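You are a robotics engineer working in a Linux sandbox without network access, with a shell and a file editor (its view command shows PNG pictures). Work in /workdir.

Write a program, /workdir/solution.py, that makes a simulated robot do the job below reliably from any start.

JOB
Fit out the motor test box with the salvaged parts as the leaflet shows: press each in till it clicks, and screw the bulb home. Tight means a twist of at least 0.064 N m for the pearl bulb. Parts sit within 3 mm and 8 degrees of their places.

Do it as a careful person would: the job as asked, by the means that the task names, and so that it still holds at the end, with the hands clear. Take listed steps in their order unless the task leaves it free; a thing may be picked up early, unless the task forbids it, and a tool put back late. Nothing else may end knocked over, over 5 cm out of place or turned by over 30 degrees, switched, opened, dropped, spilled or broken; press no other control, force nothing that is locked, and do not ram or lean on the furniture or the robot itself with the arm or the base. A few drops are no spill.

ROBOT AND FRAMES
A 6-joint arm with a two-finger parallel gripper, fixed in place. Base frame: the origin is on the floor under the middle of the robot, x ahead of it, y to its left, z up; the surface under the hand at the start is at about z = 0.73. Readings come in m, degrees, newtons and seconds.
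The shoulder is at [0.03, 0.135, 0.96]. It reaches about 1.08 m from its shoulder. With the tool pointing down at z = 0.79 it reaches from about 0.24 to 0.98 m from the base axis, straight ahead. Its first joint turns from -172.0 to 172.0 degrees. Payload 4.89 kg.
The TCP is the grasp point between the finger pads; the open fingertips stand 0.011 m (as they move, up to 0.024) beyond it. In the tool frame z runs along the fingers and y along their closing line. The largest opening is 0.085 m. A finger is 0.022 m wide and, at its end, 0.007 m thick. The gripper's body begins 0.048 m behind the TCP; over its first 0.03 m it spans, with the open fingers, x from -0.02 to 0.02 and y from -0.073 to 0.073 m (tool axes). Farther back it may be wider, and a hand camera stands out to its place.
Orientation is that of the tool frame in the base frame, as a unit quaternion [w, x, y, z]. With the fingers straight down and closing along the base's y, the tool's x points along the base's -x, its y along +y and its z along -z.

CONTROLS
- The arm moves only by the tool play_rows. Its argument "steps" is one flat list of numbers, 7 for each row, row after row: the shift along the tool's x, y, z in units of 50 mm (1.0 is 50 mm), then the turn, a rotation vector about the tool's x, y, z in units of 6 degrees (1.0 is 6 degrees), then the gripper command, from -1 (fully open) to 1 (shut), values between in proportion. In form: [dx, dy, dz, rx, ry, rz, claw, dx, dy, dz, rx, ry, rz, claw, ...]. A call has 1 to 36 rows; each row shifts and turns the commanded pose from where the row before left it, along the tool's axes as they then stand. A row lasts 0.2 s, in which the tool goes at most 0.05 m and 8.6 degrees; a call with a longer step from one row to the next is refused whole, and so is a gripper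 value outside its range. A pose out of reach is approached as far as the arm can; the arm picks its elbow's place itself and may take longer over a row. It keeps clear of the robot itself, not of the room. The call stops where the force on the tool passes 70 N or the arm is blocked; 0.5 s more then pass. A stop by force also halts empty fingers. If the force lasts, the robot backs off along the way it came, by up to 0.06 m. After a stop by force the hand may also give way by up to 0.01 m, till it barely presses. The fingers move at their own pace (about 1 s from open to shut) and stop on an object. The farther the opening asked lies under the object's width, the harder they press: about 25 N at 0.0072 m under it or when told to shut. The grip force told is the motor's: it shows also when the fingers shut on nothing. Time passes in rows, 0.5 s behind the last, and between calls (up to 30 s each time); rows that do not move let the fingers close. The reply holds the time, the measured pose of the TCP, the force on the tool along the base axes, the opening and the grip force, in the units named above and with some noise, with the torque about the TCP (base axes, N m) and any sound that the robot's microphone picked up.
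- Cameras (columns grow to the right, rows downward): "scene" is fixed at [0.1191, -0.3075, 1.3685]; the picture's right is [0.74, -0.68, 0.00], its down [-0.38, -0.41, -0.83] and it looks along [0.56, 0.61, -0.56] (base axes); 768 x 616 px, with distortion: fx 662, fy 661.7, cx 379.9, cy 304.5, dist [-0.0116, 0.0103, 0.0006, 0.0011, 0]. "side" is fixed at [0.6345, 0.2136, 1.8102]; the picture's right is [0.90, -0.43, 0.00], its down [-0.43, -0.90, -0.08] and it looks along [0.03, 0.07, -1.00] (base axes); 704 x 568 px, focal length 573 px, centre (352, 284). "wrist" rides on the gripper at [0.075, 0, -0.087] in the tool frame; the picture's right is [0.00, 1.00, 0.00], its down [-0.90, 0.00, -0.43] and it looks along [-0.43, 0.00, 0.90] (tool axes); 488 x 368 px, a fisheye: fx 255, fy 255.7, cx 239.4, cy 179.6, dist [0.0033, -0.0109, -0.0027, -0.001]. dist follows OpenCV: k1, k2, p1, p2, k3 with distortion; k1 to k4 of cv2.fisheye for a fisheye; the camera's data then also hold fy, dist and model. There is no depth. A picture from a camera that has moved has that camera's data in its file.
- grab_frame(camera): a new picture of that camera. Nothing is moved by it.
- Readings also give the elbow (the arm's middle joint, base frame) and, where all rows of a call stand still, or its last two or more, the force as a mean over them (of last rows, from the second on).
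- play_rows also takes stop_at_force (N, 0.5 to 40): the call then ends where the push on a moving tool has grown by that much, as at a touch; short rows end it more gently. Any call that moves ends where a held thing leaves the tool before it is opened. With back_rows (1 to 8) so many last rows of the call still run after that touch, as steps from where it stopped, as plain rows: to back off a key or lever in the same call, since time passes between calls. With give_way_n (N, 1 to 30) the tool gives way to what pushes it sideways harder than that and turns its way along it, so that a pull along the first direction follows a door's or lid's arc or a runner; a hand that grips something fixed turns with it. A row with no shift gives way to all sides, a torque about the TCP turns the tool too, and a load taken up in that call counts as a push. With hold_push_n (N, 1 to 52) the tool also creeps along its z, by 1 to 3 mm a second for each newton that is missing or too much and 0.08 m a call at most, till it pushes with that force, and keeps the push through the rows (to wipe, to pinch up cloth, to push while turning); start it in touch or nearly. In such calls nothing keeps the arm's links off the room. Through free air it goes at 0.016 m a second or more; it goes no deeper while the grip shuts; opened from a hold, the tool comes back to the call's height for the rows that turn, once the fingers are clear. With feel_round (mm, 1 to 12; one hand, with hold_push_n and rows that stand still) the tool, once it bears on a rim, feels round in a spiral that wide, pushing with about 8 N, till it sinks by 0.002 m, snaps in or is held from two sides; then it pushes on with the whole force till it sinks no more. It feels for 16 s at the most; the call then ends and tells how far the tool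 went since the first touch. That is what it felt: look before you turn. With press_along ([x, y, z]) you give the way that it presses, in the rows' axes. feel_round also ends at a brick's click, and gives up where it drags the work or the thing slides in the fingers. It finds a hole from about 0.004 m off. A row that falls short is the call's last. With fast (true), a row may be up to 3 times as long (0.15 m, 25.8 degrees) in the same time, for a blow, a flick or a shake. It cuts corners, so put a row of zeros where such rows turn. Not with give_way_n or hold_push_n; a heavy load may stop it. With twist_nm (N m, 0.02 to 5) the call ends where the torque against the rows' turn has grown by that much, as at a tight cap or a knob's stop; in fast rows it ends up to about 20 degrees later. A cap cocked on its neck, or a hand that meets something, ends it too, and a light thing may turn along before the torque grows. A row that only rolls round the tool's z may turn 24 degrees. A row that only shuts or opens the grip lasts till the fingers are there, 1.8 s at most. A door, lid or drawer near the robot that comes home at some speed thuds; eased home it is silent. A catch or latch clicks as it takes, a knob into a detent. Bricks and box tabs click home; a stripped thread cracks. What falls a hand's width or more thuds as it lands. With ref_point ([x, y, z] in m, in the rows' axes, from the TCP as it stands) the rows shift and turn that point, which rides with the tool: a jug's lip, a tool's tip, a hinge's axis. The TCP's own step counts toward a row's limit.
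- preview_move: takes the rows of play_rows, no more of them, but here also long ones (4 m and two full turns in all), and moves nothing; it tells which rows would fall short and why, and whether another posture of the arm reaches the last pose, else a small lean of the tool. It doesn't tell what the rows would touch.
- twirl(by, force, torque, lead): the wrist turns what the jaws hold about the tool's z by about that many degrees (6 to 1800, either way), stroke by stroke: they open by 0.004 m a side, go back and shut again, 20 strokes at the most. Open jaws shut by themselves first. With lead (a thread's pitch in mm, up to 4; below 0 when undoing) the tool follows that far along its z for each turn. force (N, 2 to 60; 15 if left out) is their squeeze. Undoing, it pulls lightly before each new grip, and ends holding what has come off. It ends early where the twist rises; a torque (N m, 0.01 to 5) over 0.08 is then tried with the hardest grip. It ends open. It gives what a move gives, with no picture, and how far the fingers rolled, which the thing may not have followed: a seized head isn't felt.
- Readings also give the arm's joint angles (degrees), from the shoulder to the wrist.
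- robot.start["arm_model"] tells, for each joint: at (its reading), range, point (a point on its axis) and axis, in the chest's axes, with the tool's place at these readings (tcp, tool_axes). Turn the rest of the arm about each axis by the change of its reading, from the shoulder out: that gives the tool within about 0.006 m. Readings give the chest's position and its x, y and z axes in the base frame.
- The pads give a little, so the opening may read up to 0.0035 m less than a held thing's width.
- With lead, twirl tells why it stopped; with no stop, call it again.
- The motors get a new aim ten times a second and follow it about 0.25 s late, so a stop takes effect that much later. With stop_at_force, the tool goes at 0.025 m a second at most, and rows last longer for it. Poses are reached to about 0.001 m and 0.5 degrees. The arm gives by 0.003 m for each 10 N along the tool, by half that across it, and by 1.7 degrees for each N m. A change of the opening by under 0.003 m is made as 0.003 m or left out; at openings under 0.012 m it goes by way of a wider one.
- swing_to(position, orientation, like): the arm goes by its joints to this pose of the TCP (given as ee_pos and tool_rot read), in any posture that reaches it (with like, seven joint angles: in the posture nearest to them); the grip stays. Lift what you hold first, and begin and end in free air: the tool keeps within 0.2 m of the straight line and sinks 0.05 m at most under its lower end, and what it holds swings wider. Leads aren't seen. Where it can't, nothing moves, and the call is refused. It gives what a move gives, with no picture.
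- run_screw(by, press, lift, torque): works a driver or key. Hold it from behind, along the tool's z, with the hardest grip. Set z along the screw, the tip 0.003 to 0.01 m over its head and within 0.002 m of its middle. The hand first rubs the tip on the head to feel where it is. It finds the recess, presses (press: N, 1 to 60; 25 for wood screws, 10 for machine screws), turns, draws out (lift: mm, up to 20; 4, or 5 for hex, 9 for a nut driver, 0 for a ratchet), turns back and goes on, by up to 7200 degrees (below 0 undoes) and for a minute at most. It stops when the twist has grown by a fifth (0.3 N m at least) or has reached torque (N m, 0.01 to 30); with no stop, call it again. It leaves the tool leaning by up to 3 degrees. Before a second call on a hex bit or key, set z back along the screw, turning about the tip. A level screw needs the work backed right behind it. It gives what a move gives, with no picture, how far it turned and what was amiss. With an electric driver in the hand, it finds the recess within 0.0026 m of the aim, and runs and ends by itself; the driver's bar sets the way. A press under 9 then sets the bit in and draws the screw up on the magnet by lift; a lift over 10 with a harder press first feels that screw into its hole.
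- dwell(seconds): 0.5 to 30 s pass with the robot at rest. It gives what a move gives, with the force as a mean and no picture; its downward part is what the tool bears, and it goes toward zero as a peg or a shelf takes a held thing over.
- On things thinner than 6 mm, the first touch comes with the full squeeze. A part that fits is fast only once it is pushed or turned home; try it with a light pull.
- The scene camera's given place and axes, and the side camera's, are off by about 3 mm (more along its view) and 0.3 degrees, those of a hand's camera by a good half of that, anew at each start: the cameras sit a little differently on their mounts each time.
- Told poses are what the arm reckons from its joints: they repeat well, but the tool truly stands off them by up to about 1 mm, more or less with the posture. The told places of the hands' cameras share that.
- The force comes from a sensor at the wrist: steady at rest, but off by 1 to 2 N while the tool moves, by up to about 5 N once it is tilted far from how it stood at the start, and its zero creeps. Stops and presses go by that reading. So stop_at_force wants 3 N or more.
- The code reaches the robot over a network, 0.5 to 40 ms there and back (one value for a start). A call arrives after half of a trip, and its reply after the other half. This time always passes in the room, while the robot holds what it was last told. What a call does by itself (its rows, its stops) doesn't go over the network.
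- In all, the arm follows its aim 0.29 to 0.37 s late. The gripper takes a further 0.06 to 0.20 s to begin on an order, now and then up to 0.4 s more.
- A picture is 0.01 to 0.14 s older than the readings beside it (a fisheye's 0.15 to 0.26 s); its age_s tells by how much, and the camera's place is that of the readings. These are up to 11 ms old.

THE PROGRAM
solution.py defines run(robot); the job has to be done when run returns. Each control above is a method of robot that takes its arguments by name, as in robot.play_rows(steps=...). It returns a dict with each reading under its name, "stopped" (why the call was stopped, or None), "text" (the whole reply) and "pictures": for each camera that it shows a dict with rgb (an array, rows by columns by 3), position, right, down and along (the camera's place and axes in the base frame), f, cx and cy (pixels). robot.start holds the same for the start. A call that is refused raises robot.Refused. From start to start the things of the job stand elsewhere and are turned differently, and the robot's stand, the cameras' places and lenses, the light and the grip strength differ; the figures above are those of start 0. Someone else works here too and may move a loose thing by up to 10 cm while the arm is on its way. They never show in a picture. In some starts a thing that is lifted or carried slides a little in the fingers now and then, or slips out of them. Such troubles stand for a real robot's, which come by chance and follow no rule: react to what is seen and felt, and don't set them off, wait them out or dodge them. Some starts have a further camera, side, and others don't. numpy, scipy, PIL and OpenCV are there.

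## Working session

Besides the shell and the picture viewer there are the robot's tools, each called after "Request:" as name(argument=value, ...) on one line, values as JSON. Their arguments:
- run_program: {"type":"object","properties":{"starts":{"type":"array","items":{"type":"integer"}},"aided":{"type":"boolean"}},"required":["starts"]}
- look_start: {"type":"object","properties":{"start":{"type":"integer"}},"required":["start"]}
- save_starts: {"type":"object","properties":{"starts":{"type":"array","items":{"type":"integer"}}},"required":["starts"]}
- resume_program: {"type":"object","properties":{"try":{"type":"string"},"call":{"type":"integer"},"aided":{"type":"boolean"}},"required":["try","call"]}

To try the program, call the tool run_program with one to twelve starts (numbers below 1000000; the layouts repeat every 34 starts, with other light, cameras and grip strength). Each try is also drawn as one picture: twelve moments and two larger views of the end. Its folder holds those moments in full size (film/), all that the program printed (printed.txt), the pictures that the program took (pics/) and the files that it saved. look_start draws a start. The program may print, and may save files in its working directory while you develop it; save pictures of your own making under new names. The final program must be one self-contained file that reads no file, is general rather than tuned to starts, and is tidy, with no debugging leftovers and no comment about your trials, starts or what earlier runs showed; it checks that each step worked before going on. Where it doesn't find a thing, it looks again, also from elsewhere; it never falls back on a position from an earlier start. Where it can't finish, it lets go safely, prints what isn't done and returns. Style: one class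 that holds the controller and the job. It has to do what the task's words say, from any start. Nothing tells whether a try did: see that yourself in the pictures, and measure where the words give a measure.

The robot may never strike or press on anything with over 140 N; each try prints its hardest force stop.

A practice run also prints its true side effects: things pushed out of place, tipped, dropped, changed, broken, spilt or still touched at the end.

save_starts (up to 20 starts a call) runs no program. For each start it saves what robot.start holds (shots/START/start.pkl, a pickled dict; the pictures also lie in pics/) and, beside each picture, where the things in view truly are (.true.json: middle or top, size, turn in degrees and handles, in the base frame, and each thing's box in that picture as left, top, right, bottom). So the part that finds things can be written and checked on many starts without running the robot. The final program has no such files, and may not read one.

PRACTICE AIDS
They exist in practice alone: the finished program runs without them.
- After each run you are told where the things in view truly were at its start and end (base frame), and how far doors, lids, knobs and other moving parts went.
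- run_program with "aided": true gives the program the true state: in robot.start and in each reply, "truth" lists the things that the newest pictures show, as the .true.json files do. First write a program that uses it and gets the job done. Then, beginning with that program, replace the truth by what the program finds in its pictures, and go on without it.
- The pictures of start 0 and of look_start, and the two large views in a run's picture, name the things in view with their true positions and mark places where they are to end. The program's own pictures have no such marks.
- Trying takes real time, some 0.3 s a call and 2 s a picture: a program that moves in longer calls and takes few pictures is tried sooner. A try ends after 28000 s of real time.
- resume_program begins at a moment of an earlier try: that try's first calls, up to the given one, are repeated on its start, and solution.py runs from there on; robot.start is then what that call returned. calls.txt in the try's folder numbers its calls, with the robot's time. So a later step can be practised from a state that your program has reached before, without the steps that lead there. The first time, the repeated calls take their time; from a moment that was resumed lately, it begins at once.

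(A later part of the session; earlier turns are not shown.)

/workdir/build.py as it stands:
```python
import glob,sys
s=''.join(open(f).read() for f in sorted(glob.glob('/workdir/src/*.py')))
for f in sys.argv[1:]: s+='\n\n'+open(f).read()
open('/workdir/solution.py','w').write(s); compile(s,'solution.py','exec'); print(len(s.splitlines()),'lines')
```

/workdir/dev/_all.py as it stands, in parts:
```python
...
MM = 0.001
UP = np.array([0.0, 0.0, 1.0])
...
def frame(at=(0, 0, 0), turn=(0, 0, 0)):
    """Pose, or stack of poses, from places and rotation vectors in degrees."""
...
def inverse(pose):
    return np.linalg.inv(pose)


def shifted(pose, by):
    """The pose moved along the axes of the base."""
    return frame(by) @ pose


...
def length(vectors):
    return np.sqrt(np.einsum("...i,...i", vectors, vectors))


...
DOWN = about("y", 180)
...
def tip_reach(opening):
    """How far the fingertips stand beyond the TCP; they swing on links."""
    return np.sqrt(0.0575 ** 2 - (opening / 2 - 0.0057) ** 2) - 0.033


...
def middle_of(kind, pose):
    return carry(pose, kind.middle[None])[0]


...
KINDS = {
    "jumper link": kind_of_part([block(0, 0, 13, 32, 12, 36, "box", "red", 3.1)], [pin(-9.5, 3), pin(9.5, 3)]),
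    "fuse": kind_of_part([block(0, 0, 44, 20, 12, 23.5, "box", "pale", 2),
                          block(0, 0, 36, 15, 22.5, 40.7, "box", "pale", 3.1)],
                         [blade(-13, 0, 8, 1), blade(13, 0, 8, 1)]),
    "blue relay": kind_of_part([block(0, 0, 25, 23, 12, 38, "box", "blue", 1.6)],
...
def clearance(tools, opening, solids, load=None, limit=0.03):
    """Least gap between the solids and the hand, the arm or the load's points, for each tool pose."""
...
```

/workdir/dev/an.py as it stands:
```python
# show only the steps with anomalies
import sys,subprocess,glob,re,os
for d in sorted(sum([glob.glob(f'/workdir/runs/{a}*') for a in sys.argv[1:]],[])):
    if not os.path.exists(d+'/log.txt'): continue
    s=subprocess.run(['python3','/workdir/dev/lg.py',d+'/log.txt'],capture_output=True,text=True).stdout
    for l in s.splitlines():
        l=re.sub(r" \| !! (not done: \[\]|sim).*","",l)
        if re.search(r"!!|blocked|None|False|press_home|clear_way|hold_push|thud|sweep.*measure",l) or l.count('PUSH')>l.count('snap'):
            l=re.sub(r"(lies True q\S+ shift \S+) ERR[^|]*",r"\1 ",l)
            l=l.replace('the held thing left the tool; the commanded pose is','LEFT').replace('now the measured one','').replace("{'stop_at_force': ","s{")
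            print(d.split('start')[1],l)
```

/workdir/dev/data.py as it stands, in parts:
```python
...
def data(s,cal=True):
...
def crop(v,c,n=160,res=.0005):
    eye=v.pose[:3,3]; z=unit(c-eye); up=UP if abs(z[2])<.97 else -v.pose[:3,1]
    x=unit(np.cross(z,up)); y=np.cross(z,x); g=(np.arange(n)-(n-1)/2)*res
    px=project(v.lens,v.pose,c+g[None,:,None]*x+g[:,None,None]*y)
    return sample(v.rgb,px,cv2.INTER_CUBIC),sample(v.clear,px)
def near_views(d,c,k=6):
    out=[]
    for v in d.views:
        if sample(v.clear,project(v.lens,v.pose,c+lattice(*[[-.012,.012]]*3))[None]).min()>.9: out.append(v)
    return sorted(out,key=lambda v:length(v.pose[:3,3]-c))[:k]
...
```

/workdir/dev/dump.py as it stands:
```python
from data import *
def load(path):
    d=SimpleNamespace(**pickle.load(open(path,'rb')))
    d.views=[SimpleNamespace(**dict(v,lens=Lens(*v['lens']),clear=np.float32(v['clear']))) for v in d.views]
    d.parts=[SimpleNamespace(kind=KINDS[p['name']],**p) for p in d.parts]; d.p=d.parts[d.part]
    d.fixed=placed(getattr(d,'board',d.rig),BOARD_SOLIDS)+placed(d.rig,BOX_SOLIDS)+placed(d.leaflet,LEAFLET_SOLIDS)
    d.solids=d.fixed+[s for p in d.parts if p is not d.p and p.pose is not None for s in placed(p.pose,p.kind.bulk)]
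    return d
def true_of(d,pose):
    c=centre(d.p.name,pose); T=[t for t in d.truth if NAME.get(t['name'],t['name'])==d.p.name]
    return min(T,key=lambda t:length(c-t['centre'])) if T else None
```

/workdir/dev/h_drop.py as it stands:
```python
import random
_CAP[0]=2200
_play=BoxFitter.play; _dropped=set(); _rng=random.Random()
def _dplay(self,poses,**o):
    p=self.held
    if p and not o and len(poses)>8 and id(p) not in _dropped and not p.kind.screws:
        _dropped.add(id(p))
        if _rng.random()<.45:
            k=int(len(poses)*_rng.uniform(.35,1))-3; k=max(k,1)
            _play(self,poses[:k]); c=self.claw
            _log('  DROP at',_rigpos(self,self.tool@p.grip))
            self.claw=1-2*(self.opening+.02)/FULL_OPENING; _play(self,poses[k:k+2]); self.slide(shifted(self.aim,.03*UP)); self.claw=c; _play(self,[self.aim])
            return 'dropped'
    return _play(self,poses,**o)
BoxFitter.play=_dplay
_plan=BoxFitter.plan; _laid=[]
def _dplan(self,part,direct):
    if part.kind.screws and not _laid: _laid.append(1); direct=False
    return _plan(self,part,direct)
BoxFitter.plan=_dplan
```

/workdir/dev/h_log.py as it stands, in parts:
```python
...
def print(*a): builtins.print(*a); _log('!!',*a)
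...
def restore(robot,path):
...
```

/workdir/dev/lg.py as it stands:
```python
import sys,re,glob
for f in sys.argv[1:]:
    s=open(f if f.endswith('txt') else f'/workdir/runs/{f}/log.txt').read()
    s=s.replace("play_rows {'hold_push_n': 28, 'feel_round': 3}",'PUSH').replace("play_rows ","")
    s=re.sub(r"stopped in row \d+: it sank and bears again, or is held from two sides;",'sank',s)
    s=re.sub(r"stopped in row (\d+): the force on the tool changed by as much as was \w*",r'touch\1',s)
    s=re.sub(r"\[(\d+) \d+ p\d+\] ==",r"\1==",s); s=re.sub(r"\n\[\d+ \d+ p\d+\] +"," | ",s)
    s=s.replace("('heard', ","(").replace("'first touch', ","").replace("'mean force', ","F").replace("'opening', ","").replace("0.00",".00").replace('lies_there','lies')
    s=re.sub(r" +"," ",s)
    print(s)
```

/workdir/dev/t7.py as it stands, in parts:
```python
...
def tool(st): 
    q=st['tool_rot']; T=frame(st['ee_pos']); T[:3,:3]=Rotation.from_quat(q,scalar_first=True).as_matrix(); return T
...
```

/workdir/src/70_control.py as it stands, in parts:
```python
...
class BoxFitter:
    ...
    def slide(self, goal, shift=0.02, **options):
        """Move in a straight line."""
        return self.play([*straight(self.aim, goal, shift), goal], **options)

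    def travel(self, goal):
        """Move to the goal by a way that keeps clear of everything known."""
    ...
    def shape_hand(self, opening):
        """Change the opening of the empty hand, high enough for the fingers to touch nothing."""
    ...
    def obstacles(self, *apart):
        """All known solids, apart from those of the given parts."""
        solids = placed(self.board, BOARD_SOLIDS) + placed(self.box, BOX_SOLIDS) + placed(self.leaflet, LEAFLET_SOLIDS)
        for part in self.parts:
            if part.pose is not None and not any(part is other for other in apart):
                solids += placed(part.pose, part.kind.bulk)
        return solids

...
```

Request:
run_program(starts=[15,16,17,19,20,22,29,30,31,32], aided=true)

```text
start 15: the program ran to its end; ended at 1812 s after 1151 calls; force stops 0; side effects: bm driver was pushed out of place; picture: runs/017_start15/film.png
truly, at the start (base frame, m): porcelain fuse middle [0.659, 0.046, 0.752], turned -57.0 degrees; porcelain fuse middle [0.449, 0.543, 0.743], turned -178.0 degrees; porcelain fuse middle [0.726, 0.01, 0.755], turned 59.0 degrees; black relay middle [0.577, 0.458, 0.761], turned -121.0 degrees; blue relay middle [0.634, -0.051, 0.761], turned -126.0 degrees; grey capacitor middle [0.768, 0.515, 0.764], turned 101.0 degrees; yellow capacitor middle [0.737, 0.057, 0.77], turned -53.0 degrees; green pilot light middle [0.476, 0.352, 0.765], turned 106.0 degrees; red jumper link middle [0.648, 0.568, 0.76], turned -26.0 degrees; red jumper link middle [0.44, 0.126, 0.748], turned -100.0 degrees; pearl bulb middle [0.7, 0.485, 0.778], turned -90.0 degrees; motor test box middle [0.62, 0.27, 0.773], turned -90.0 degrees; fittings board middle [0.61, 0.27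, 0.745], turned -90.0 degrees
truly, at the end (base frame, m): porcelain fuse middle [0.615, 0.336, 0.8], turned 90.0 degrees; porcelain fuse middle [0.615, 0.392, 0.799], turned -90.0 degrees; porcelain fuse middle [0.615, 0.28, 0.8], turned -90.0 degrees; black relay middle [0.661, 0.254, 0.79], turned 179.0 degrees; blue relay middle [0.615, 0.148, 0.798], turned -90.0 degrees; grey capacitor middle [0.768, 0.515, 0.764], turned 101.0 degrees; yellow capacitor middle [0.737, 0.057, 0.77], turned -53.0 degrees; green pilot light middle [0.476, 0.352, 0.765], turned 107.0 degrees; red jumper link middle [0.552, 0.364, 0.797], turned -90.0 degrees; red jumper link middle [0.552, 0.182, 0.797], turned -91.0 degrees; pearl bulb middle [0.7, 0.485, 0.778], turned -90.0 degrees; cross screwdriver middle [0.46, 0.953, 0.745], turned 151.0 degrees; beige connector block middle [0.594, 1.188, 0.776], turned -90.0 degrees; round stator middle [0.63, 1.25, 0.805], turned -90.0 degrees
nd
black relay: it was not found
black relay: it was not found
         ~~~~~~^^^^^^^^^^^^^^^^^^^^^^^^^^^^^^^^^^^^^^^^^^^^^^^^^^^^^^
  File "solution.py", line 725, in refine
    points, normals, error, sure, seen = find_outline(patch, placed(seen_at, solids), reach * MM)
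                                         ~~~~~~~~~~~~^^^^^^^^^^^^^^^^^^^^^^^^^^^^^^^^^^^^^^^^^^^^
  File "solution.py", line 695, in find_outline
    seen = sample(patch.depth, lines, cv2.INTER_NEAREST) > length(points)[:, None] - 0.006
           ~~~~~~^^^^^^^^^^^^^^^^^^^^^^^^^^^^^^^^^^^^^^^
  File "solution.py", line 386, in sample
    return cv2.remap(image, pixels.astype(np.float32), None, method)
           ~~~~~~~~~^^^^^^^^^^^^^^^^^^^^^^^^^^^^^^^^^^^^^^^^^^^^^^^^
cv2.error: OpenCV(4.12.0) /io/opencv/modules/imgproc/src/imgwarp.cpp:1713: error: (-215:Assertion failed) dst.cols < SHRT_MAX && dst.rows < SHRT_MAX && src.cols < SHRT_MAX && src.rows < SHRT_MAX in function 'remap'


sim 1812 real 1748 cpu 218 mem 238

start 16: the program ran to its end; ended at 2202 s after 1413 calls; force stops 0; side effects: none; picture: runs/017_start16/film.png
truly, at the start (base frame, m): porcelain fuse middle [0.563, -0.217, 0.752], turned 98.0 degrees; porcelain fuse middle [0.568, 0.264, 0.755], turned -26.0 degrees; porcelain fuse middle [0.787, -0.349, 0.752], turned -128.0 degrees; black relay middle [0.61, 0.185, 0.764], turned -90.0 degrees; blue relay middle [0.644, -0.364, 0.749], turned -22.0 degrees; grey capacitor middle [0.759, 0.306, 0.764], turned -50.0 degrees; yellow capacitor middle [0.668, -0.245, 0.77], turned 77.0 degrees; green pilot light middle [0.482, 0.26, 0.765], turned -5.0 degrees; red jumper link middle [0.685, 0.358, 0.736], turned -26.0 degrees; red jumper link middle [0.523, -0.3, 0.76], turned 145.0 degrees; pearl bulb middle [0.7, 0.185, 0.778], turned -90.0 degrees; motor test box middle [0.62, -0.03, 0.773], turned -90.0 degrees; fittings board middle [0.61, -0.03, 0.745], turned -90.0 degrees
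truly, at the end (base frame, m): porcelain fuse middle [0.615, 0.036, 0.8], turned 90.0 degrees; porcelain fuse middle [0.615, -0.02, 0.799], turned -90.0 degrees; porcelain fuse middle [0.615, 0.092, 0.8], turned -90.0 degrees; black relay middle [0.651, -0.06, 0.795], turned -102.0 degrees; blue relay middle [0.615, -0.152, 0.798], turned -90.0 degrees; grey capacitor middle [0.759, 0.306, 0.764], turned -50.0 degrees; yellow capacitor middle [0.668, -0.245, 0.77], turned 77.0 degrees; green pilot light middle [0.482, 0.26, 0.765], turned -5.0 degrees; red jumper link middle [0.552, 0.064, 0.797], turned -89.0 degrees; red jumper link middle [0.552, -0.118, 0.797], turned 90.0 degrees; pearl bulb middle [0.7, 0.185, 0.778], turned -90.0 degrees; leaflet middle [0.871, -0.013, 0.863], turned -91.0 degrees; motor test box middle [0.62, -0.03, 0.773], turned -90.0 degrees; fittings board middle [0.61, -0.03, 0.745], turned -90.0 degrees
nd
black relay: it was not found
black relay: it was not found
dvance(part)
    ~~~~~~~~~~~~^^^^^^
  File "solution.py", line 1774, in w
    r=orig(self,*a,**k)
  File "solution.py", line 1688, in advance
    certain = self.inspect(part)
  File "solution.py", line 1460, in inspect
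    self.sweep(WORK_AREA)
    ~~~~~~~~~~^^^^^^^^^^^
  File "solution.py", line 1774, in w
    r=orig(self,*a,**k)
  File "solution.py", line 1375, in sweep
    self.look_from(self.board @ frame((x, y, 0.2)) @ DOWN)
    ~~~~~~~~~~~~~~^^^^^^^^^^^^^^^^^^^^^^^^^^^^^^^^^^^^^^^^
  File "solution.py", line 1342, in look_from
    self.look()
    ~~~~~~~~~^^
  File "solution.py", line 1322, in look
    picture = self.robot.grab_frame(camera="wrist")["pictures"]["wrist"]
              ~~~~~~~~~~~~~~~~~~~~~^^^^^^^^^^^^^^^^
  File "solution.py", line 1744, in call
    if s.t>_CAP[0]: raise SystemError("time cap")
                    ^^^^^^^^^^^^^^^^^^^^^^^^^^^^^
SystemError: time cap

sim 2202 real 2076 cpu 306 mem 238

start 17: the program ran to its end; ended at 1162 s after 581 calls; force stops 0; side effects: none; picture: runs/017_start17/film.png
truly, at the start (base frame, m): porcelain fuse middle [0.757, 0.215, 0.75], turned 4.0 degrees; porcelain fuse middle [0.397, 0.703, 0.74], turned -27.0 degrees; porcelain fuse middle [0.766, 0.108, 0.75], turned -171.0 degrees; black relay middle [0.639, 0.645, 0.763], turned -161.0 degrees; blue relay middle [0.584, 0.024, 0.742], turned 24.0 degrees; grey capacitor middle [0.561, 0.672, 0.759], turned -35.0 degrees; yellow capacitor middle [0.684, 0.236, 0.765], turned -164.0 degrees; green pilot light middle [0.455, 0.602, 0.753], turned 41.0 degrees; red jumper link middle [0.761, 0.755, 0.748], turned 59.0 degrees; red jumper link middle [0.486, 0.262, 0.76], turned -143.0 degrees; pearl bulb middle [0.7, 0.635, 0.778], turned -90.0 degrees
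truly, at the end (base frame, m): porcelain fuse middle [0.615, 0.486, 0.8], turned -90.0 degrees; porcelain fuse middle [0.615, 0.542, 0.8], turned -90.0 degrees; porcelain fuse middle [0.615, 0.43, 0.799], turned 90.0 degrees; black relay middle [0.615, 0.365, 0.799], turned -89.0 degrees; blue relay middle [0.615, 0.298, 0.798], turned -90.0 degrees; grey capacitor middle [0.681, 0.441, 0.814], turned 90.0 degrees; yellow capacitor middle [0.682, 0.366, 0.807], turned 88.0 degrees; green pilot light middle [0.682, 0.299, 0.802], turned 90.0 degrees; red jumper link middle [0.552, 0.332, 0.797], turned 90.0 degrees; red jumper link middle [0.552, 0.514, 0.797], turned -90.0 degrees; pearl bulb middle [0.682, 0.525, 0.82], turned -89.0 degrees; motor test box middle [0.62, 0.42, 0.773], turned -90.0 degrees; fittings board middle [0.61, 0.42, 0.745], turned -90.0 degrees; leaflet middle [0.88, 0.42, 0.863], turned -90.0 degrees
jumper link: it slipped out of the fingers
fuse: it slipped out of the fingers
fuse: it slipped out of the fingers
blue relay: it slipped out of the fingers
yellow capacitor: it slipped out of the fingers
grey capacitor: it slipped out of the fingers
bulb: the fingers cannot get at it
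not done: []
sim 1162 real 1110 cpu 69 mem 292

start 19: the program ran to its end; ended at 2200 s after 1492 calls; force stops 0; side effects: none; picture: runs/017_start19/film.png
truly, at the start (base frame, m): porcelain fuse middle [0.71, 0.105, 0.764], turned -90.0 degrees; porcelain fuse middle [0.52, 0.461, 0.752], turned -89.0 degrees; porcelain fuse middle [0.8, 0.067, 0.755], turned 131.0 degrees; black relay middle [0.71, 0.535, 0.764], turned -90.0 degrees; blue relay middle [0.668, -0.013, 0.749], turned -84.0 degrees; grey capacitor middle [0.75, 0.611, 0.776], turned 53.0 degrees; yellow capacitor middle [0.8, 0.109, 0.774], turned 0.0 degrees; green pilot light middle [0.583, 0.41, 0.765], turned 109.0 degrees; red jumper link middle [0.702, 0.658, 0.748], turned -83.0 degrees; red jumper link middle [0.591, 0.087, 0.76], turned -40.0 degrees; pearl bulb middle [0.8, 0.535, 0.778], turned -90.0 degrees; motor test box middle [0.72, 0.32, 0.773], turned -90.0 degrees; fittings board middle [0.71, 0.32, 0.745], turned -90.0 degrees
truly, at the end (base frame, m): porcelain fuse middle [0.715, 0.386, 0.8], turned -90.0 degrees; porcelain fuse middle [0.715, 0.442, 0.8], turned 90.0 degrees; porcelain fuse middle [0.715, 0.33, 0.8], turned 90.0 degrees; black relay middle [0.745, 0.409, 0.8], turned -82.0 degrees; blue relay middle [0.715, 0.198, 0.798], turned -90.0 degrees; grey capacitor middle [0.75, 0.611, 0.776], turned 53.0 degrees; yellow capacitor middle [0.799, 0.105, 0.772], turned 0.0 degrees; green pilot light middle [0.583, 0.41, 0.765], turned 109.0 degrees; red jumper link middle [0.652, 0.414, 0.797], turned -90.0 degrees; red jumper link middle [0.652, 0.232, 0.797], turned -90.0 degrees; pearl bulb middle [0.8, 0.535, 0.778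], turned -90.0 degrees; motor test box middle [0.72, 0.32, 0.773], turned -90.0 degrees; fittings board middle [0.71, 0.32, 0.745], turned -90.0 degrees
nd
black relay: it was not found
black relay: it was not found
dvance(part)
    ~~~~~~~~~~~~^^^^^^
  File "solution.py", line 1774, in w
    r=orig(self,*a,**k)
  File "solution.py", line 1688, in advance
    certain = self.inspect(part)
  File "solution.py", line 1460, in inspect
    self.sweep(WORK_AREA)
    ~~~~~~~~~~^^^^^^^^^^^
  File "solution.py", line 1774, in w
    r=orig(self,*a,**k)
  File "solution.py", line 1375, in sweep
    self.look_from(self.board @ frame((x, y, 0.2)) @ DOWN)
    ~~~~~~~~~~~~~~^^^^^^^^^^^^^^^^^^^^^^^^^^^^^^^^^^^^^^^^
  File "solution.py", line 1342, in look_from
    self.look()
    ~~~~~~~~~^^
  File "solution.py", line 1322, in look
    picture = self.robot.grab_frame(camera="wrist")["pictures"]["wrist"]
              ~~~~~~~~~~~~~~~~~~~~~^^^^^^^^^^^^^^^^
  File "solution.py", line 1744, in call
    if s.t>_CAP[0]: raise SystemError("time cap")
                    ^^^^^^^^^^^^^^^^^^^^^^^^^^^^^
SystemError: time cap

sim 2200 real 2139 cpu 347 mem 238

start 20: the program ran to its end; ended at 2201 s after 1463 calls; force stops 0; side effects: none; picture: runs/017_start20/film.png
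truly, at the start (base frame, m): porcelain fuse middle [0.664, 0.168, 0.752], turned -111.0 degrees; porcelain fuse middle [0.442, 0.425, 0.74], turned 35.0 degrees; porcelain fuse middle [0.597, 0.124, 0.763], turned -170.0 degrees; black relay middle [0.61, 0.585, 0.764], turned -90.0 degrees; blue relay middle [0.623, 0.03, 0.749], turned -7.0 degrees; grey capacitor middle [0.723, 0.74, 0.747], turned -25.0 degrees; yellow capacitor middle [0.735, 0.166, 0.77], turned -4.0 degrees; green pilot light middle [0.514, 0.625, 0.765], turned 52.0 degrees; red jumper link middle [0.61, 0.66, 0.762], turned 0.0 degrees; red jumper link middle [0.44, 0.208, 0.748], turned 48.0 degrees; pearl bulb middle [0.7, 0.585, 0.778], turned -90.0 degrees
truly, at the end (base frame, m): porcelain fuse middle [0.615, 0.436, 0.8], turned -90.0 degrees; porcelain fuse middle [0.615, 0.492, 0.8], turned 90.0 degrees; porcelain fuse middle [0.615, 0.38, 0.8], turned -90.0 degrees; black relay middle [0.619, 0.325, 0.811], turned -90.0 degrees; blue relay middle [0.615, 0.248, 0.798], turned -90.0 degrees; grey capacitor middle [0.723, 0.74, 0.747], turned -25.0 degrees; yellow capacitor middle [0.735, 0.166, 0.77], turned -4.0 degrees; green pilot light middle [0.514, 0.625, 0.765], turned 52.0 degrees; red jumper link middle [0.552, 0.282, 0.797], turned -90.0 degrees; red jumper link middle [0.552, 0.464, 0.797], turned 89.0 degrees; pearl bulb middle [0.7, 0.585, 0.778], turned -90.0 degrees; motor test box middle [0.62, 0.37, 0.773], turned -90.0 degrees; fittings board middle [0.61, 0.37, 0.745], turned -90.0 degrees
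nd
black relay: it was not found
black relay: it was not found
N)
    ~~~~~~~~~~~~~~^^^^^^^^^^^^^^^^^^^^^^^^^^^^^^^^^^^^^^^^
  File "solution.py", line 1341, in look_from
    self.travel(choices[free.argmax()])
    ~~~~~~~~~~~^^^^^^^^^^^^^^^^^^^^^^^^
  File "solution.py", line 1288, in travel
    stopped = self.slide(goal, stop_at_force=10)
  File "solution.py", line 1275, in slide
    return self.play([*straight(self.aim, goal, shift), goal], **options)
           ~~~~~~~~~^^^^^^^^^^^^^^^^^^^^^^^^^^^^^^^^^^^^^^^^^^^^^^^^^^^^^
  File "solution.py", line 1824, in _dplay
    return _play(self,poses,**o)
  File "solution.py", line 1265, in play
    stopped = self.read(self.robot.play_rows(steps=steps, **options))["stopped"]
                        ~~~~~~~~~~~~~~~~~~~~^^^^^^^^^^^^^^^^^^^^^^^^
  File "solution.py", line 1744, in call
    if s.t>_CAP[0]: raise SystemError("time cap")
                    ^^^^^^^^^^^^^^^^^^^^^^^^^^^^^
SystemError: time cap

sim 2201 real 2189 cpu 375 mem 238

start 22: the program ran to its end; ended at 1213 s after 597 calls; force stops 0; side effects: none; picture: runs/017_start22/film.png
truly, at the start (base frame, m): porcelain fuse middle [0.638, 0.165, 0.764], turned 167.0 degrees; porcelain fuse middle [0.48, 0.665, 0.752], turned 101.0 degrees; porcelain fuse middle [0.815, 0.017, 0.752], turned 37.0 degrees; black relay middle [0.66, 0.585, 0.764], turned -90.0 degrees; blue relay middle [0.799, 0.118, 0.761], turned 43.0 degrees; grey capacitor middle [0.818, 0.688, 0.764], turned -112.0 degrees; yellow capacitor middle [0.75, 0.155, 0.772], turned 0.0 degrees; green pilot light middle [0.539, 0.367, 0.765], turned -119.0 degrees; red jumper link middle [0.634, 0.689, 0.76], turned 23.0 degrees; red jumper link middle [0.58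, 0.188, 0.76], turned -10.0 degrees; pearl bulb middle [0.75, 0.585, 0.778], turned -90.0 degrees
truly, at the end (base frame, m): porcelain fuse middle [0.666, 0.436, 0.799], turned -90.0 degrees; porcelain fuse middle [0.665, 0.492, 0.799], turned -90.0 degrees; porcelain fuse middle [0.666, 0.38, 0.799], turned 90.0 degrees; black relay middle [0.665, 0.315, 0.799], turned -90.0 degrees; blue relay middle [0.665, 0.248, 0.798], turned -90.0 degrees; grey capacitor middle [0.732, 0.391, 0.813], turned 91.0 degrees; yellow capacitor middle [0.732, 0.315, 0.807], turned 91.0 degrees; green pilot light middle [0.732, 0.248, 0.802], turned 90.0 degrees; red jumper link middle [0.602, 0.282, 0.797], turned -90.0 degrees; red jumper link middle [0.58, 0.188, 0.76], turned -10.0 degrees; pearl bulb middle [0.732, 0.475, 0.82], turned 10.0 degrees; motor test box middle [0.67, 0.37, 0.773], turned -90.0 degrees; fittings board middle [0.66, 0.37, 0.745], turned -90.0 degrees; leaflet middle [0.923, 0.412, 0.863], turned -89.0 degrees
jumper link: the fingers met something
jumper link: the fingers met something
jumper link: the fingers met something
jumper link: the fingers met something
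jumper link: the fingers met something
jumper link: the fingers met something
jumper link: the fingers met something
jumper link: the fingers met something
jumper link: the fingers met something
jumper link: the fingers met something
jumper link: the fingers met something
jumper link: the fingers met something
pilot light: it slipped out of the fingers
yellow capacitor: it slipped out of the fingers
grey capacitor: it slipped out of the fingers
not done: ['jumper link']
sim 1213 real 1176 cpu 74 mem 310

start 29: the program ran to its end; ended at 1150 s after 592 calls; force stops 0; side effects: none; picture: runs/017_start29/film.png
truly, at the start (base frame, m): porcelain fuse middle [0.61, 0.255, 0.764], turned -90.0 degrees; porcelain fuse middle [0.45, 0.727, 0.747], turned 9.0 degrees; porcelain fuse middle [0.582, 0.2, 0.755], turned -37.0 degrees; black relay middle [0.61, 0.685, 0.764], turned -90.0 degrees; blue relay middle [0.653, 0.184, 0.761], turned -87.0 degrees; grey capacitor middle [0.747, 0.762, 0.776], turned 93.0 degrees; yellow capacitor middle [0.7, 0.255, 0.772], turned 0.0 degrees; green pilot light middle [0.473, 0.576, 0.765], turned 3.0 degrees; red jumper link middle [0.576, 0.75, 0.76], turned -94.0 degrees; red jumper link middle [0.446, 0.236, 0.748], turned 41.0 degrees; pearl bulb middle [0.7, 0.685, 0.778], turned -90.0 degrees
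truly, at the end (base frame, m): porcelain fuse middle [0.615, 0.536, 0.799], turned -90.0 degrees; porcelain fuse middle [0.615, 0.592, 0.799], turned 90.0 degrees; porcelain fuse middle [0.615, 0.48, 0.8], turned -90.0 degrees; black relay middle [0.615, 0.415, 0.799], turned -90.0 degrees; blue relay middle [0.615, 0.348, 0.798], turned -90.0 degrees; grey capacitor middle [0.682, 0.49, 0.813], turned 89.0 degrees; yellow capacitor middle [0.682, 0.415, 0.807], turned 88.0 degrees; green pilot light middle [0.682, 0.348, 0.802], turned -90.0 degrees; red jumper link middle [0.552, 0.564, 0.797], turned 91.0 degrees; red jumper link middle [0.552, 0.382, 0.797], turned -90.0 degrees; pearl bulb middle [0.682, 0.575, 0.82], turned -87.0 degrees; motor test box middle [0.62, 0.47, 0.773], turned -90.0 degrees; fittings board middle [0.61, 0.47, 0.745], turned -90.0 degrees; leaflet middle [0.883, 0.504, 0.863], turned -90.0 degrees
jumper link: it slipped out of the fingers
fuse: it slipped out of the fingers
yellow capacitor: it slipped out of the fingers
grey capacitor: it slipped out of the fingers
bulb: the fingers cannot get at it
not done: []
sim 1150 real 1174 cpu 79 mem 284

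start 30: the program ran to its end; ended at 2202 s after 1351 calls; force stops 0; side effects: none; picture: runs/017_start30/film.png
truly, at the start (base frame, m): porcelain fuse middle [0.61, 0.055, 0.764], turned -90.0 degrees; porcelain fuse middle [0.392, 0.392, 0.74], turned 93.0 degrees; porcelain fuse middle [0.636, -0.066, 0.75], turned 65.0 degrees; black relay middle [0.61, 0.485, 0.764], turned -90.0 degrees; blue relay middle [0.582, 0.003, 0.761], turned 149.0 degrees; grey capacitor middle [0.74, 0.563, 0.776], turned -85.0 degrees; yellow capacitor middle [0.7, 0.055, 0.772], turned 0.0 degrees; green pilot light middle [0.46, 0.492, 0.753], turned 82.0 degrees; red jumper link middle [0.584, 0.609, 0.748], turned 25.0 degrees; red jumper link middle [0.476, 0.139, 0.76], turned 28.0 degrees; pearl bulb middle [0.7, 0.485, 0.778], turned -90.0 degrees
truly, at the end (base frame, m): porcelain fuse middle [0.615, 0.336, 0.799], turned -90.0 degrees; porcelain fuse middle [0.615, 0.28, 0.799], turned -90.0 degrees; porcelain fuse middle [0.615, 0.392, 0.799], turned 90.0 degrees; black relay middle [0.626, 0.244, 0.802], turned -90.0 degrees; blue relay middle [0.615, 0.148, 0.798], turned -90.0 degrees; grey capacitor middle [0.74, 0.563, 0.776], turned -85.0 degrees; yellow capacitor middle [0.7, 0.055, 0.772], turned 0.0 degrees; green pilot light middle [0.46, 0.492, 0.753], turned 82.0 degrees; red jumper link middle [0.552, 0.182, 0.797], turned -90.0 degrees; red jumper link middle [0.552, 0.364, 0.797], turned 90.0 degrees; pearl bulb middle [0.7, 0.485, 0.778], turned -90.0 degrees; motor test box middle [0.62, 0.27, 0.773], turned -90.0 degrees; fittings board middle [0.61, 0.27, 0.745], turned -90.0 degrees; cross screwdriver middle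 [0.515, 0.98, 0.745], turned 90.0 degrees
nd
black relay: it was not found
black relay: it was not found
dvance(part)
    ~~~~~~~~~~~~^^^^^^
  File "solution.py", line 1774, in w
    r=orig(self,*a,**k)
  File "solution.py", line 1688, in advance
    certain = self.inspect(part)
  File "solution.py", line 1460, in inspect
    self.sweep(WORK_AREA)
    ~~~~~~~~~~^^^^^^^^^^^
  File "solution.py", line 1774, in w
    r=orig(self,*a,**k)
  File "solution.py", line 1375, in sweep
    self.look_from(self.board @ frame((x, y, 0.2)) @ DOWN)
    ~~~~~~~~~~~~~~^^^^^^^^^^^^^^^^^^^^^^^^^^^^^^^^^^^^^^^^
  File "solution.py", line 1342, in look_from
    self.look()
    ~~~~~~~~~^^
  File "solution.py", line 1322, in look
    picture = self.robot.grab_frame(camera="wrist")["pictures"]["wrist"]
              ~~~~~~~~~~~~~~~~~~~~~^^^^^^^^^^^^^^^^
  File "solution.py", line 1744, in call
    if s.t>_CAP[0]: raise SystemError("time cap")
                    ^^^^^^^^^^^^^^^^^^^^^^^^^^^^^
SystemError: time cap

sim 2202 real 2001 cpu 305 mem 238

start 31: the program ran to its end; ended at 2205 s after 1367 calls; force stops 0; side effects: none; picture: runs/017_start31/film.png
truly, at the start (base frame, m): porcelain fuse middle [0.61, -0.044, 0.764], turned -89.0 degrees; porcelain fuse middle [0.469, 0.544, 0.752], turned 7.0 degrees; porcelain fuse middle [0.619, -0.076, 0.755], turned 90.0 degrees; black relay middle [0.579, 0.365, 0.762], turned -164.0 degrees; blue relay middle [0.74, -0.189, 0.741], turned 101.0 degrees; grey capacitor middle [0.646, 0.543, 0.747], turned 14.0 degrees; yellow capacitor middle [0.7, -0.045, 0.772], turned 0.0 degrees; green pilot light middle [0.406, 0.352, 0.742], turned 148.0 degrees; red jumper link middle [0.801, 0.452, 0.736], turned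 -97.0 degrees; red jumper link middle [0.488, 0.267, 0.76], turned -66.0 degrees; pearl bulb middle [0.645, 0.368, 0.778], turned -172.0 degrees; motor test box middle [0.62, 0.17, 0.773], turned -90.0 degrees; fittings board middle [0.61, 0.17, 0.745], turned -90.0 degrees; leaflet middle [0.875, 0.198, 0.863], turned -89.0 degrees
truly, at the end (base frame, m): porcelain fuse middle [0.615, 0.236, 0.799], turned -90.0 degrees; porcelain fuse middle [0.615, 0.292, 0.799], turned -90.0 degrees; porcelain fuse middle [0.615, 0.18, 0.8], turned -90.0 degrees; black relay middle [0.55, 0.12, 0.796], turned -107.0 degrees; blue relay middle [0.615, 0.048, 0.798], turned -90.0 degrees; grey capacitor middle [0.646, 0.543, 0.747], turned 14.0 degrees; yellow capacitor middle [0.7, -0.045, 0.772], turned 0.0 degrees; green pilot light middle [0.406, 0.352, 0.742], turned 148.0 degrees; red jumper link middle [0.552, 0.264, 0.797], turned -91.0 degrees; red jumper link middle [0.552, 0.082, 0.797], turned 90.0 degrees; pearl bulb middle [0.645, 0.368, 0.778], turned -172.0 degrees
nd
black relay: it was not found
black relay: it was not found
dvance(part)
    ~~~~~~~~~~~~^^^^^^
  File "solution.py", line 1774, in w
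    r=orig(self,*a,**k)
  File "solution.py", line 1688, in advance
    certain = self.inspect(part)
  File "solution.py", line 1463, in inspect
    self.sweep(OUTSKIRTS)
    ~~~~~~~~~~^^^^^^^^^^^
  File "solution.py", line 1774, in w
    r=orig(self,*a,**k)
  File "solution.py", line 1375, in sweep
    self.look_from(self.board @ frame((x, y, 0.2)) @ DOWN)
    ~~~~~~~~~~~~~~^^^^^^^^^^^^^^^^^^^^^^^^^^^^^^^^^^^^^^^^
  File "solution.py", line 1342, in look_from
    self.look()
    ~~~~~~~~~^^
  File "solution.py", line 1322, in look
    picture = self.robot.grab_frame(camera="wrist")["pictures"]["wrist"]
              ~~~~~~~~~~~~~~~~~~~~~^^^^^^^^^^^^^^^^
  File "solution.py", line 1744, in call
    if s.t>_CAP[0]: raise SystemError("time cap")
                    ^^^^^^^^^^^^^^^^^^^^^^^^^^^^^
SystemError: time cap

sim 2205 real 2028 cpu 283 mem 238

start 32: the program ran to its end; ended at 2108 s after 1055 calls; force stops 0; side effects: none; picture: runs/017_start32/film.png
truly, at the start (base frame, m): porcelain fuse middle [0.572, 0.156, 0.765], turned -90.0 degrees; porcelain fuse middle [0.564, 0.595, 0.752], turned 61.0 degrees; porcelain fuse middle [0.736, -0.009, 0.74], turned -32.0 degrees; black relay middle [0.61, 0.585, 0.764], turned -90.0 degrees; blue relay middle [0.595, 0.108, 0.761], turned 99.0 degrees; grey capacitor middle [0.771, 0.744, 0.747], turned -15.0 degrees; yellow capacitor middle [0.747, 0.175, 0.77], turned 134.0 degrees; green pilot light middle [0.43, 0.595, 0.753], turned 90.0 degrees; red jumper link middle [0.566, 0.72, 0.736], turned 31.0 degrees; red jumper link middle [0.551, 0.053, 0.76], turned -143.0 degrees; pearl bulb middle [0.7, 0.585, 0.778], turned -90.0 degrees; motor test box middle [0.62, 0.37, 0.773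], turned -90.0 degrees; fittings board middle [0.61, 0.37, 0.745], turned -90.0 degrees; leaflet middle [0.881, 0.395, 0.863], turned -90.0 degrees
truly, at the end (base frame, m): porcelain fuse middle [0.552, 0.163, 0.764], turned -92.0 degrees; porcelain fuse middle [0.605, 0.44, 0.8], turned 88.0 degrees; porcelain fuse middle [0.607, 0.496, 0.799], turned 88.0 degrees; black relay middle [0.601, 0.32, 0.799], turned -92.0 degrees; blue relay middle [0.598, 0.253, 0.798], turned -92.0 degrees; grey capacitor middle [0.67, 0.392, 0.813], turned 87.0 degrees; yellow capacitor middle [0.668, 0.317, 0.807], turned -92.0 degrees; green pilot light middle [0.665, 0.25, 0.802], turned 88.0 degrees; red jumper link middle [0.543, 0.471, 0.797], turned -92.0 degrees; red jumper link middle [0.537, 0.289, 0.797], turned 88.0 degrees; pearl bulb middle [0.673, 0.477, 0.82], turned -60.0 degrees; motor test box middle [0.608, 0.374, 0.773], turned -92.0 degrees; fittings board middle [0.598, 0.375, 0.745], turned -92.0 degrees; leaflet middle [0.881, 0.395, 0.863], turned -90.0 degrees
jumper link: it slipped out of the fingers
fuse: it slipped out of the fingers
fuse: it did not come up freely
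fuse: it did not come up freely
fuse: it did not come up freely
fuse: it did not come up freely
fuse: it did not come up freely
fuse: it did not come up freely
fuse: it did not come up freely
fuse: it did not come up freely
fuse: it did not come up freely
fuse: it did not come up freely
fuse: it did not come up freely
fuse: it did not come up freely
fuse: it slipped out of the fingers
blue relay: it slipped out of the fingers
blue relay: the fingers met something
blue relay: the fingers met something
pilot light: it slipped out of the fingers
grey capacitor: it slipped out of the fingers
not done: ['fuse']
sim 2108 real 1769 cpu 115 mem 300
```

```bash
cd /workdir
python3 dev/an.py 017_start22 | head -3 | cut -c1-600; python3 dev/an.py 017_start32 | grep -v DROP | sed -n '3,5p;14,22p' | cut -c1-500; python3 - <<'E'
import pickle,glob
for r in ('013_start41','013_start43','013_start34','015_start34'):
    seen=set()
    for f in sorted(glob.glob(f'runs/{r}/adv_*.pkl')):
        t={x['name']:x for x in pickle.load(open(f,'rb'))['truth']}
        if 'motor test box' in t and 'fittings board' in t: seen.add((*t['motor test box']['centre'][:2],t['motor test box']['yaw'],*t['fittings board']['centre'][:2],t['fittings board']['yaw']))
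    print(r,seen)
E
```

```text
22 24== jumper link | measure 3 views q0.69 lead 100 at [ -90.2 -181.8 13. ] ERR [ 0.2 -0.7 -0.1] tilt 0/0 yaw -0 | pick -> socket worth 0.84 width 13 lean 0,0 | lies True q0.62 shift 0.6 | s{6} touch4 (0.0196) | !! jumper link: the fingers met something
22 36== jumper link | measure 3 views q0.69 lead 100 at [ -90.4 -182.3 13.2] ERR [ 0.3 -0.2 -0.3] tilt 0/0 yaw 0 | pick -> socket worth 0.85 width 13 lean 0,0 | lies True q0.65 shift 0.3 | s{6} touch3 (0.0192) | !! jumper link: the fingers met something
22 48== jumper link | measure 3 views q0.70 lead 100 at [ -90.5 -182.2 12.9] ERR [ 0.4 -0.3 -0. ] tilt 0/0 yaw 0 | pick -> socket worth 0.83 width 13 lean 0,0 | lies True q0.65 shift 0.3 | s{6} touch4 (0.0189) | !! jumper link: the fingers met something
32 274== fuse | measure 3 views q0.65 lead 100 at [ -47.3 -213.2 14.3] ERR [ 1.1 0.3 -0.6] tilt 4/3 yaw 0 | pick -> socket worth 0.80 width 20 lean 4,0 | lies True q0.49 shift 0.2 | s{15} touch2 (0.02) | !! fuse: it did not come up freely
32 291== fuse | measure 3 views q0.64 lead 100 at [ -50.1 -212.6 14.7] ERR [ 0.6 -0.2 -0.1] tilt 0/2 yaw -0 | pick -> socket worth 0.81 width 20 lean 0,0 | lies True q0.46 shift 0.3 | s{15} touch2 (0.02) | !! fuse: it did not come up freely
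32 307== fuse | measure 3 views q0.63 lead 100 at [ -51.6 -212. 14.8] ERR [ 1. 0.1 -0.2] tilt 0/2 yaw 0 | pick -> socket worth 0.81 width 20 lean 0,0 | lies True q0.47 shift 0.1 | s{15} touch2 (0.02) | !! fuse: it did not come up freely
32 451== fuse | measure 3 views q0.64 lead 100 at [ -65.8 -207.6 17.8] ERR [ 0.3 -0.2 -1.1] tilt 6/5 yaw -0 | pick -> socket worth 0.80 width 20 lean 6,0 | lies True q0.51 shift 0.2 | s{15} touch2 (0.02) | !! fuse: it did not come up freely
32 467== fuse | measure 3 views q0.62 lead 100 at [ 99.2 -367.8 13.7] ERR [ 0.2 -0.5 -0.9] tilt 98/98 yaw -1 | pick -> socket worth -1.05 width 36 lean 38,60 | lies True q0.53 shift 0.2 | in hand q0.55 shift 0.6 ERR [ 0.3 0.4 -0.2] tilt 0/0 yaw 0 | PUSH ([-.002, .0008, -.0016]) (F[2.07, 0.99, 7.82]) (0.0359) | in hand q0.39 shift 4.1 ERR [0.3 2.7 1.4] tilt 0/8 yaw 0 ERR [ 0.3 -0.6 3.9] tilt 1/8 yaw 0 | {'hold_push_n': 8} (F[1.21, 1.73, 5.32]) (0.0359) | PUSH sank ([-.0038, -.0003, -0.0152]) (F[2
32 524== fuse | measure 3 views q0.68 lead 100 at [-198.1 93.4 13.8] ERR [ 0.9 0.3 -0.9] tilt 98/98 yaw 1 | pick -> socket worth -0.75 width 36 lean 68,30 | lies True q0.48 shift 0.3 | in hand q0.46 shift 2.1 ERR [ 0.4 -2.1 -0.2] tilt 0/4 yaw -0 | PUSH sank ([.0016, .0005, -0.0212]) (F[-0.91, 0.96, 8.98]) (0.0359) | in hand q0.33 shift 6.3 ERR [-0.3 -8.3 12.5] tilt 5/60 yaw 0 ERR [-0.2 -6.2 6.5] tilt 5/60 yaw 1
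32 545== fuse | box True [-11.9 4.5 -0.2] -2.11 | measure 3 views q0.57 lead 100 at [ -4.1 100.4 74.6] ERR [ 1.2 0. -0.8] tilt 98/98 yaw 1 | pick -> socket worth -0.85 width 36 lean 38,60 | lies True q0.46 shift 0.5 | s{15} stopped in row 3: LEFT (.0015) | !! fuse: it slipped out of the fingers
32 570== fuse | sweep | missing after survey [] | measure 3 views q0.59 lead 100 at [ -4.3 115.1 77.5] ERR [ 0.7 -0.1 0.1] tilt 106/106 yaw -1 | pick -> table worth -0.94 width 41 lean 33,61 | lies True q0.56 shift 0.3 | s{4} touch12 (0.0407)
32 656== blue relay | sweep | missing after survey [] | measure 3 views q0.59 lead 100 at [ 69.6 -258.4 49.9] ERR [ 0.6 -0.4 0. ] tilt 179/180 yaw 0 | pick -> table worth -0.31 width 25 lean 44,45 | lies True q0.51 shift 0.1 | s{6} touch4 (0.0451) | !! blue relay: the fingers met something
32 694== blue relay | measure 3 views q0.59 lead 100 at [ 69.8 -258.5 50.1] ERR [ 0.6 -0.4 -0.1] tilt 180/180 yaw -0 | pick -> table worth -0.61 width 23 lean 37,52 | lies True q0.44 shift 0.2 | s{6} touch4 (0.0318) | !! blue relay: the fingers met something
32 792== pilot light | sweep | missing after survey [] | measure 3 views q0.57 lead 100 at [-228. 154.4 11.7] ERR [ 0.8 -0.5 -0.2] tilt 89/90 yaw 3 | pick -> socket worth -0.38 width 24 lean 29,60 | lies True q0.40 shift 0.2 | in hand q0.54 shift 1.2 ERR [-0.7 -0.5 -0.1] tilt 0/1 yaw 1 | {'hold_push_n': 8} (F[-2.26, 1.47, 6.98]) (0.0237) | {'hold_push_n': 8} (F[-1.89, 1.45, 6.65]) (0.0237) | {'hold_push_n': 8} (F[-2.98, 1.36, 4.64]) (0.0237) | {'hold_push_n': 8} (F[-3.26, 0.35, 6.78]) (0.0237) |
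32 873== yellow capacitor | measure 3 views q0.65 lead 36 at [-190.7 130. 13. ] ERR [ 0.1 0.1 -0.2] tilt 90/90 yaw 1 | pick -> socket worth 0.15 width 26 lean 45,45 | lies True q0.62 shift 0.3 | in hand q0.53 shift 0.7 ERR [ 0. -1.4 -0.2] tilt 0/0 yaw 1 | {'hold_push_n': 8} (F[-3.1, 2.17, 4.56]) (0.0255) | {'hold_push_n': 8} (F[-4.99, 1.63, 5.96]) (0.0255) | {'hold_push_n': 8} (F[-3.25, 0.67, 4.54]) (0.0255) | {'hold_push_n': 28} ('snap') (F[-3.56, 1.51, 21.69]) (0.0255) | lies True q0.45 shift 
013_start41 {(0.62, 0.27, -90.0, 0.61, 0.27, -90.0)}
013_start43 {(0.609, 0.416, -86.0, 0.61, 0.42, -90.0), (0.61, 0.418, -86.0, 0.61, 0.42, -90.0), (0.62, 0.42, -90.0, 0.61, 0.42, -90.0), (0.611, 0.418, -86.0, 0.61, 0.42, -90.0), (0.61, 0.417, -86.0, 0.61, 0.42, -90.0), (0.609, 0.417, -86.0, 0.61, 0.42, -90.0)}
013_start34 {(0.67, 0.27, -90.0, 0.66, 0.27, -90.0)}
015_start34 {(0.67, 0.27, -90.0, 0.66, 0.27, -90.0)}
```

```bash
cd /workdir && export OMP_NUM_THREADS=1 OPENBLAS_NUM_THREADS=1 && grep -n "\] == \|touch\|changed by" runs/017_start32/log.txt | sed -n '12,22p' | cut -c1-200; sed -n 274,292p runs/017_start32/calls.txt | tr '\n' ';'; ls runs/017_start32/pics | wc -l; ls runs/017_start32/pics | sed -n 1,6p; cat > dev/t30.py <<'E'
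from dump import *
R0=pickle.load(open('dev/fit2.pkl','rb'))
rows=[]
for s,name,at in((32,'fuse',(-48,-214)),(22,'jumper link',(-90,-182))):
    d=data(s); r=min([r for r in R0 if r['s']==s and r['kind']==name],key=lambda r:length((inverse(d.rig)@r['pose'])[:2,3]*1000-at))
    print((inverse(d.rig)@r['pose']))
    c=middle_of(KINDS[name],r['pose'])
    ims=[big(crop(v,c,n=200)[0],1.3) for v in near_views(d,c,5)]
    rows.append(np.hstack(ims+[0*ims[0]]*(5-len(ims))))
cv2.imwrite('pics/a.png',np.vstack(rows))
E
python3 dev/t30.py
```

```text
52:[239 450 p82]       play_rows {'hold_push_n': 28, 'feel_round': 3} stopped in row 10: it sank and bears again, or is held from two sides; ('first touch', [-0.0027, -0.0022, -0.031]) ('mean force', 
54:[242 453 p83] == fuse
60:[271 512 p93]       play_rows {'hold_push_n': 28, 'feel_round': 3} stopped in row 10: it sank and bears again, or is held from two sides; ('heard', 'snap') ('first touch', [0.0004, -0.0009, -0.0134
62:[274 515 p94] == fuse
66:[288 540 p98]       play_rows {'stop_at_force': 15} stopped in row 2: the force on the tool changed by as much as was aske ('opening', 0.02)
68:[291 545 p98] == fuse
72:[304 568 p102]       play_rows {'stop_at_force': 15} stopped in row 2: the force on the tool changed by as much as was aske ('opening', 0.02)
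74:[307 574 p102] == fuse
78:[320 597 p106]       play_rows {'stop_at_force': 15} stopped in row 2: the force on the tool changed by as much as was aske ('opening', 0.02)
80:[323 602 p106] == fuse
84:[336 625 p110]       play_rows {'stop_at_force': 15} stopped in row 2: the force on the tool changed by as much as was aske ('opening', 0.02)
274 515.4 s grab_frame;275 516.8 s play_rows;276 520.1 s play_rows;277 521.3 s play_rows;278 521.3 s grab_frame;279 524.9 s play_rows;280 524.9 s grab_frame;281 528.9 s play_rows;282 528.9 s grab_frame;283 531.1 s play_rows;284 534.2 s play_rows;285 534.3 s grab_frame;286 536.8 s play_rows;287 538.3 s play_rows;288 539.5 s play_rows;289 541.3 s play_rows;290 542.8 s play_rows;291 545.3 s play_rows;292 547.0 s play_rows;624
000_scene.json
000_scene.png
000_side.json
000_side.png
000_wrist.json
000_wrist.png
[[ 1.     -0.0022 -0.     -0.0477]
 [ 0.0022  1.     -0.     -0.2136]
 [ 0.      0.      1.      0.0157]
 [ 0.      0.      0.      1.    ]]
[[ 0.1738 -0.9848 -0.     -0.0903]
 [ 0.9848  0.1738  0.     -0.1819]
 [-0.     -0.      1.      0.0122]
 [ 0.      0.      0.      1.    ]]
```

View /workdir/pics/a.png

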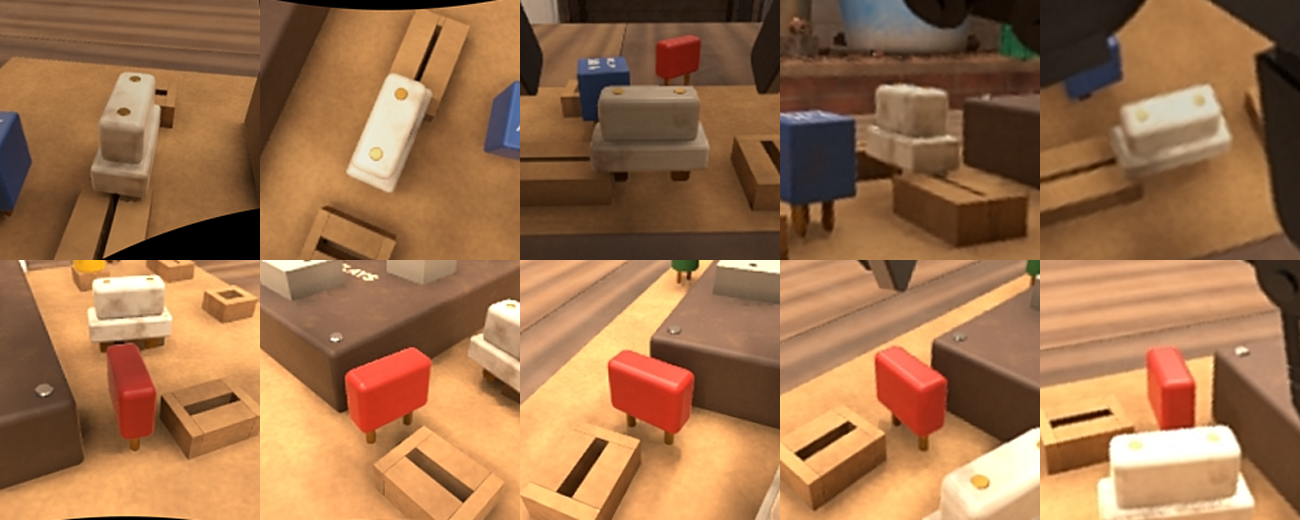

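```bash
cd /workdir && cat > dev/h_exp.py <<'E'
def run(robot):
    f,p=restore(robot,'/workdir/runs/017_start22/adv_024.pkl')
    f.shape_hand(.02); w=f.opening
    for yaw,ds in((90,(5,8.5,10,12,14,16,19,23)),(0,(9,12.5,14,16))):
        line=''
        for d in ds:
            t=f.box@frame((-.1-d*MM-(w/2 if yaw else 0),-.06,.014+tip_reach(w)),(0,0,yaw))@DOWN
            f.travel(shifted(t,.045*UP)) if d==ds[0] else f.slide(shifted(t,.04*UP))
            st=f.slide(t,.002,stop_at_force=4)
            g=clearance(f.tool[None],w,f.obstacles(),limit=.02)[0]
            line+=' d%.1f: tipz %.1f gap %.1f F%s |'%(d,(f.tool[2,3]-f.box[2,3]-tip_reach(w))*1000,g*1000,np.round(f.force))
            f.slide(shifted(t,.04*UP))
        print(yaw,w,line)
    builtins.print(' '*100)
E
python3 build.py dev/h_log.py dev/h_exp.py
```

```text
1824 lines
```

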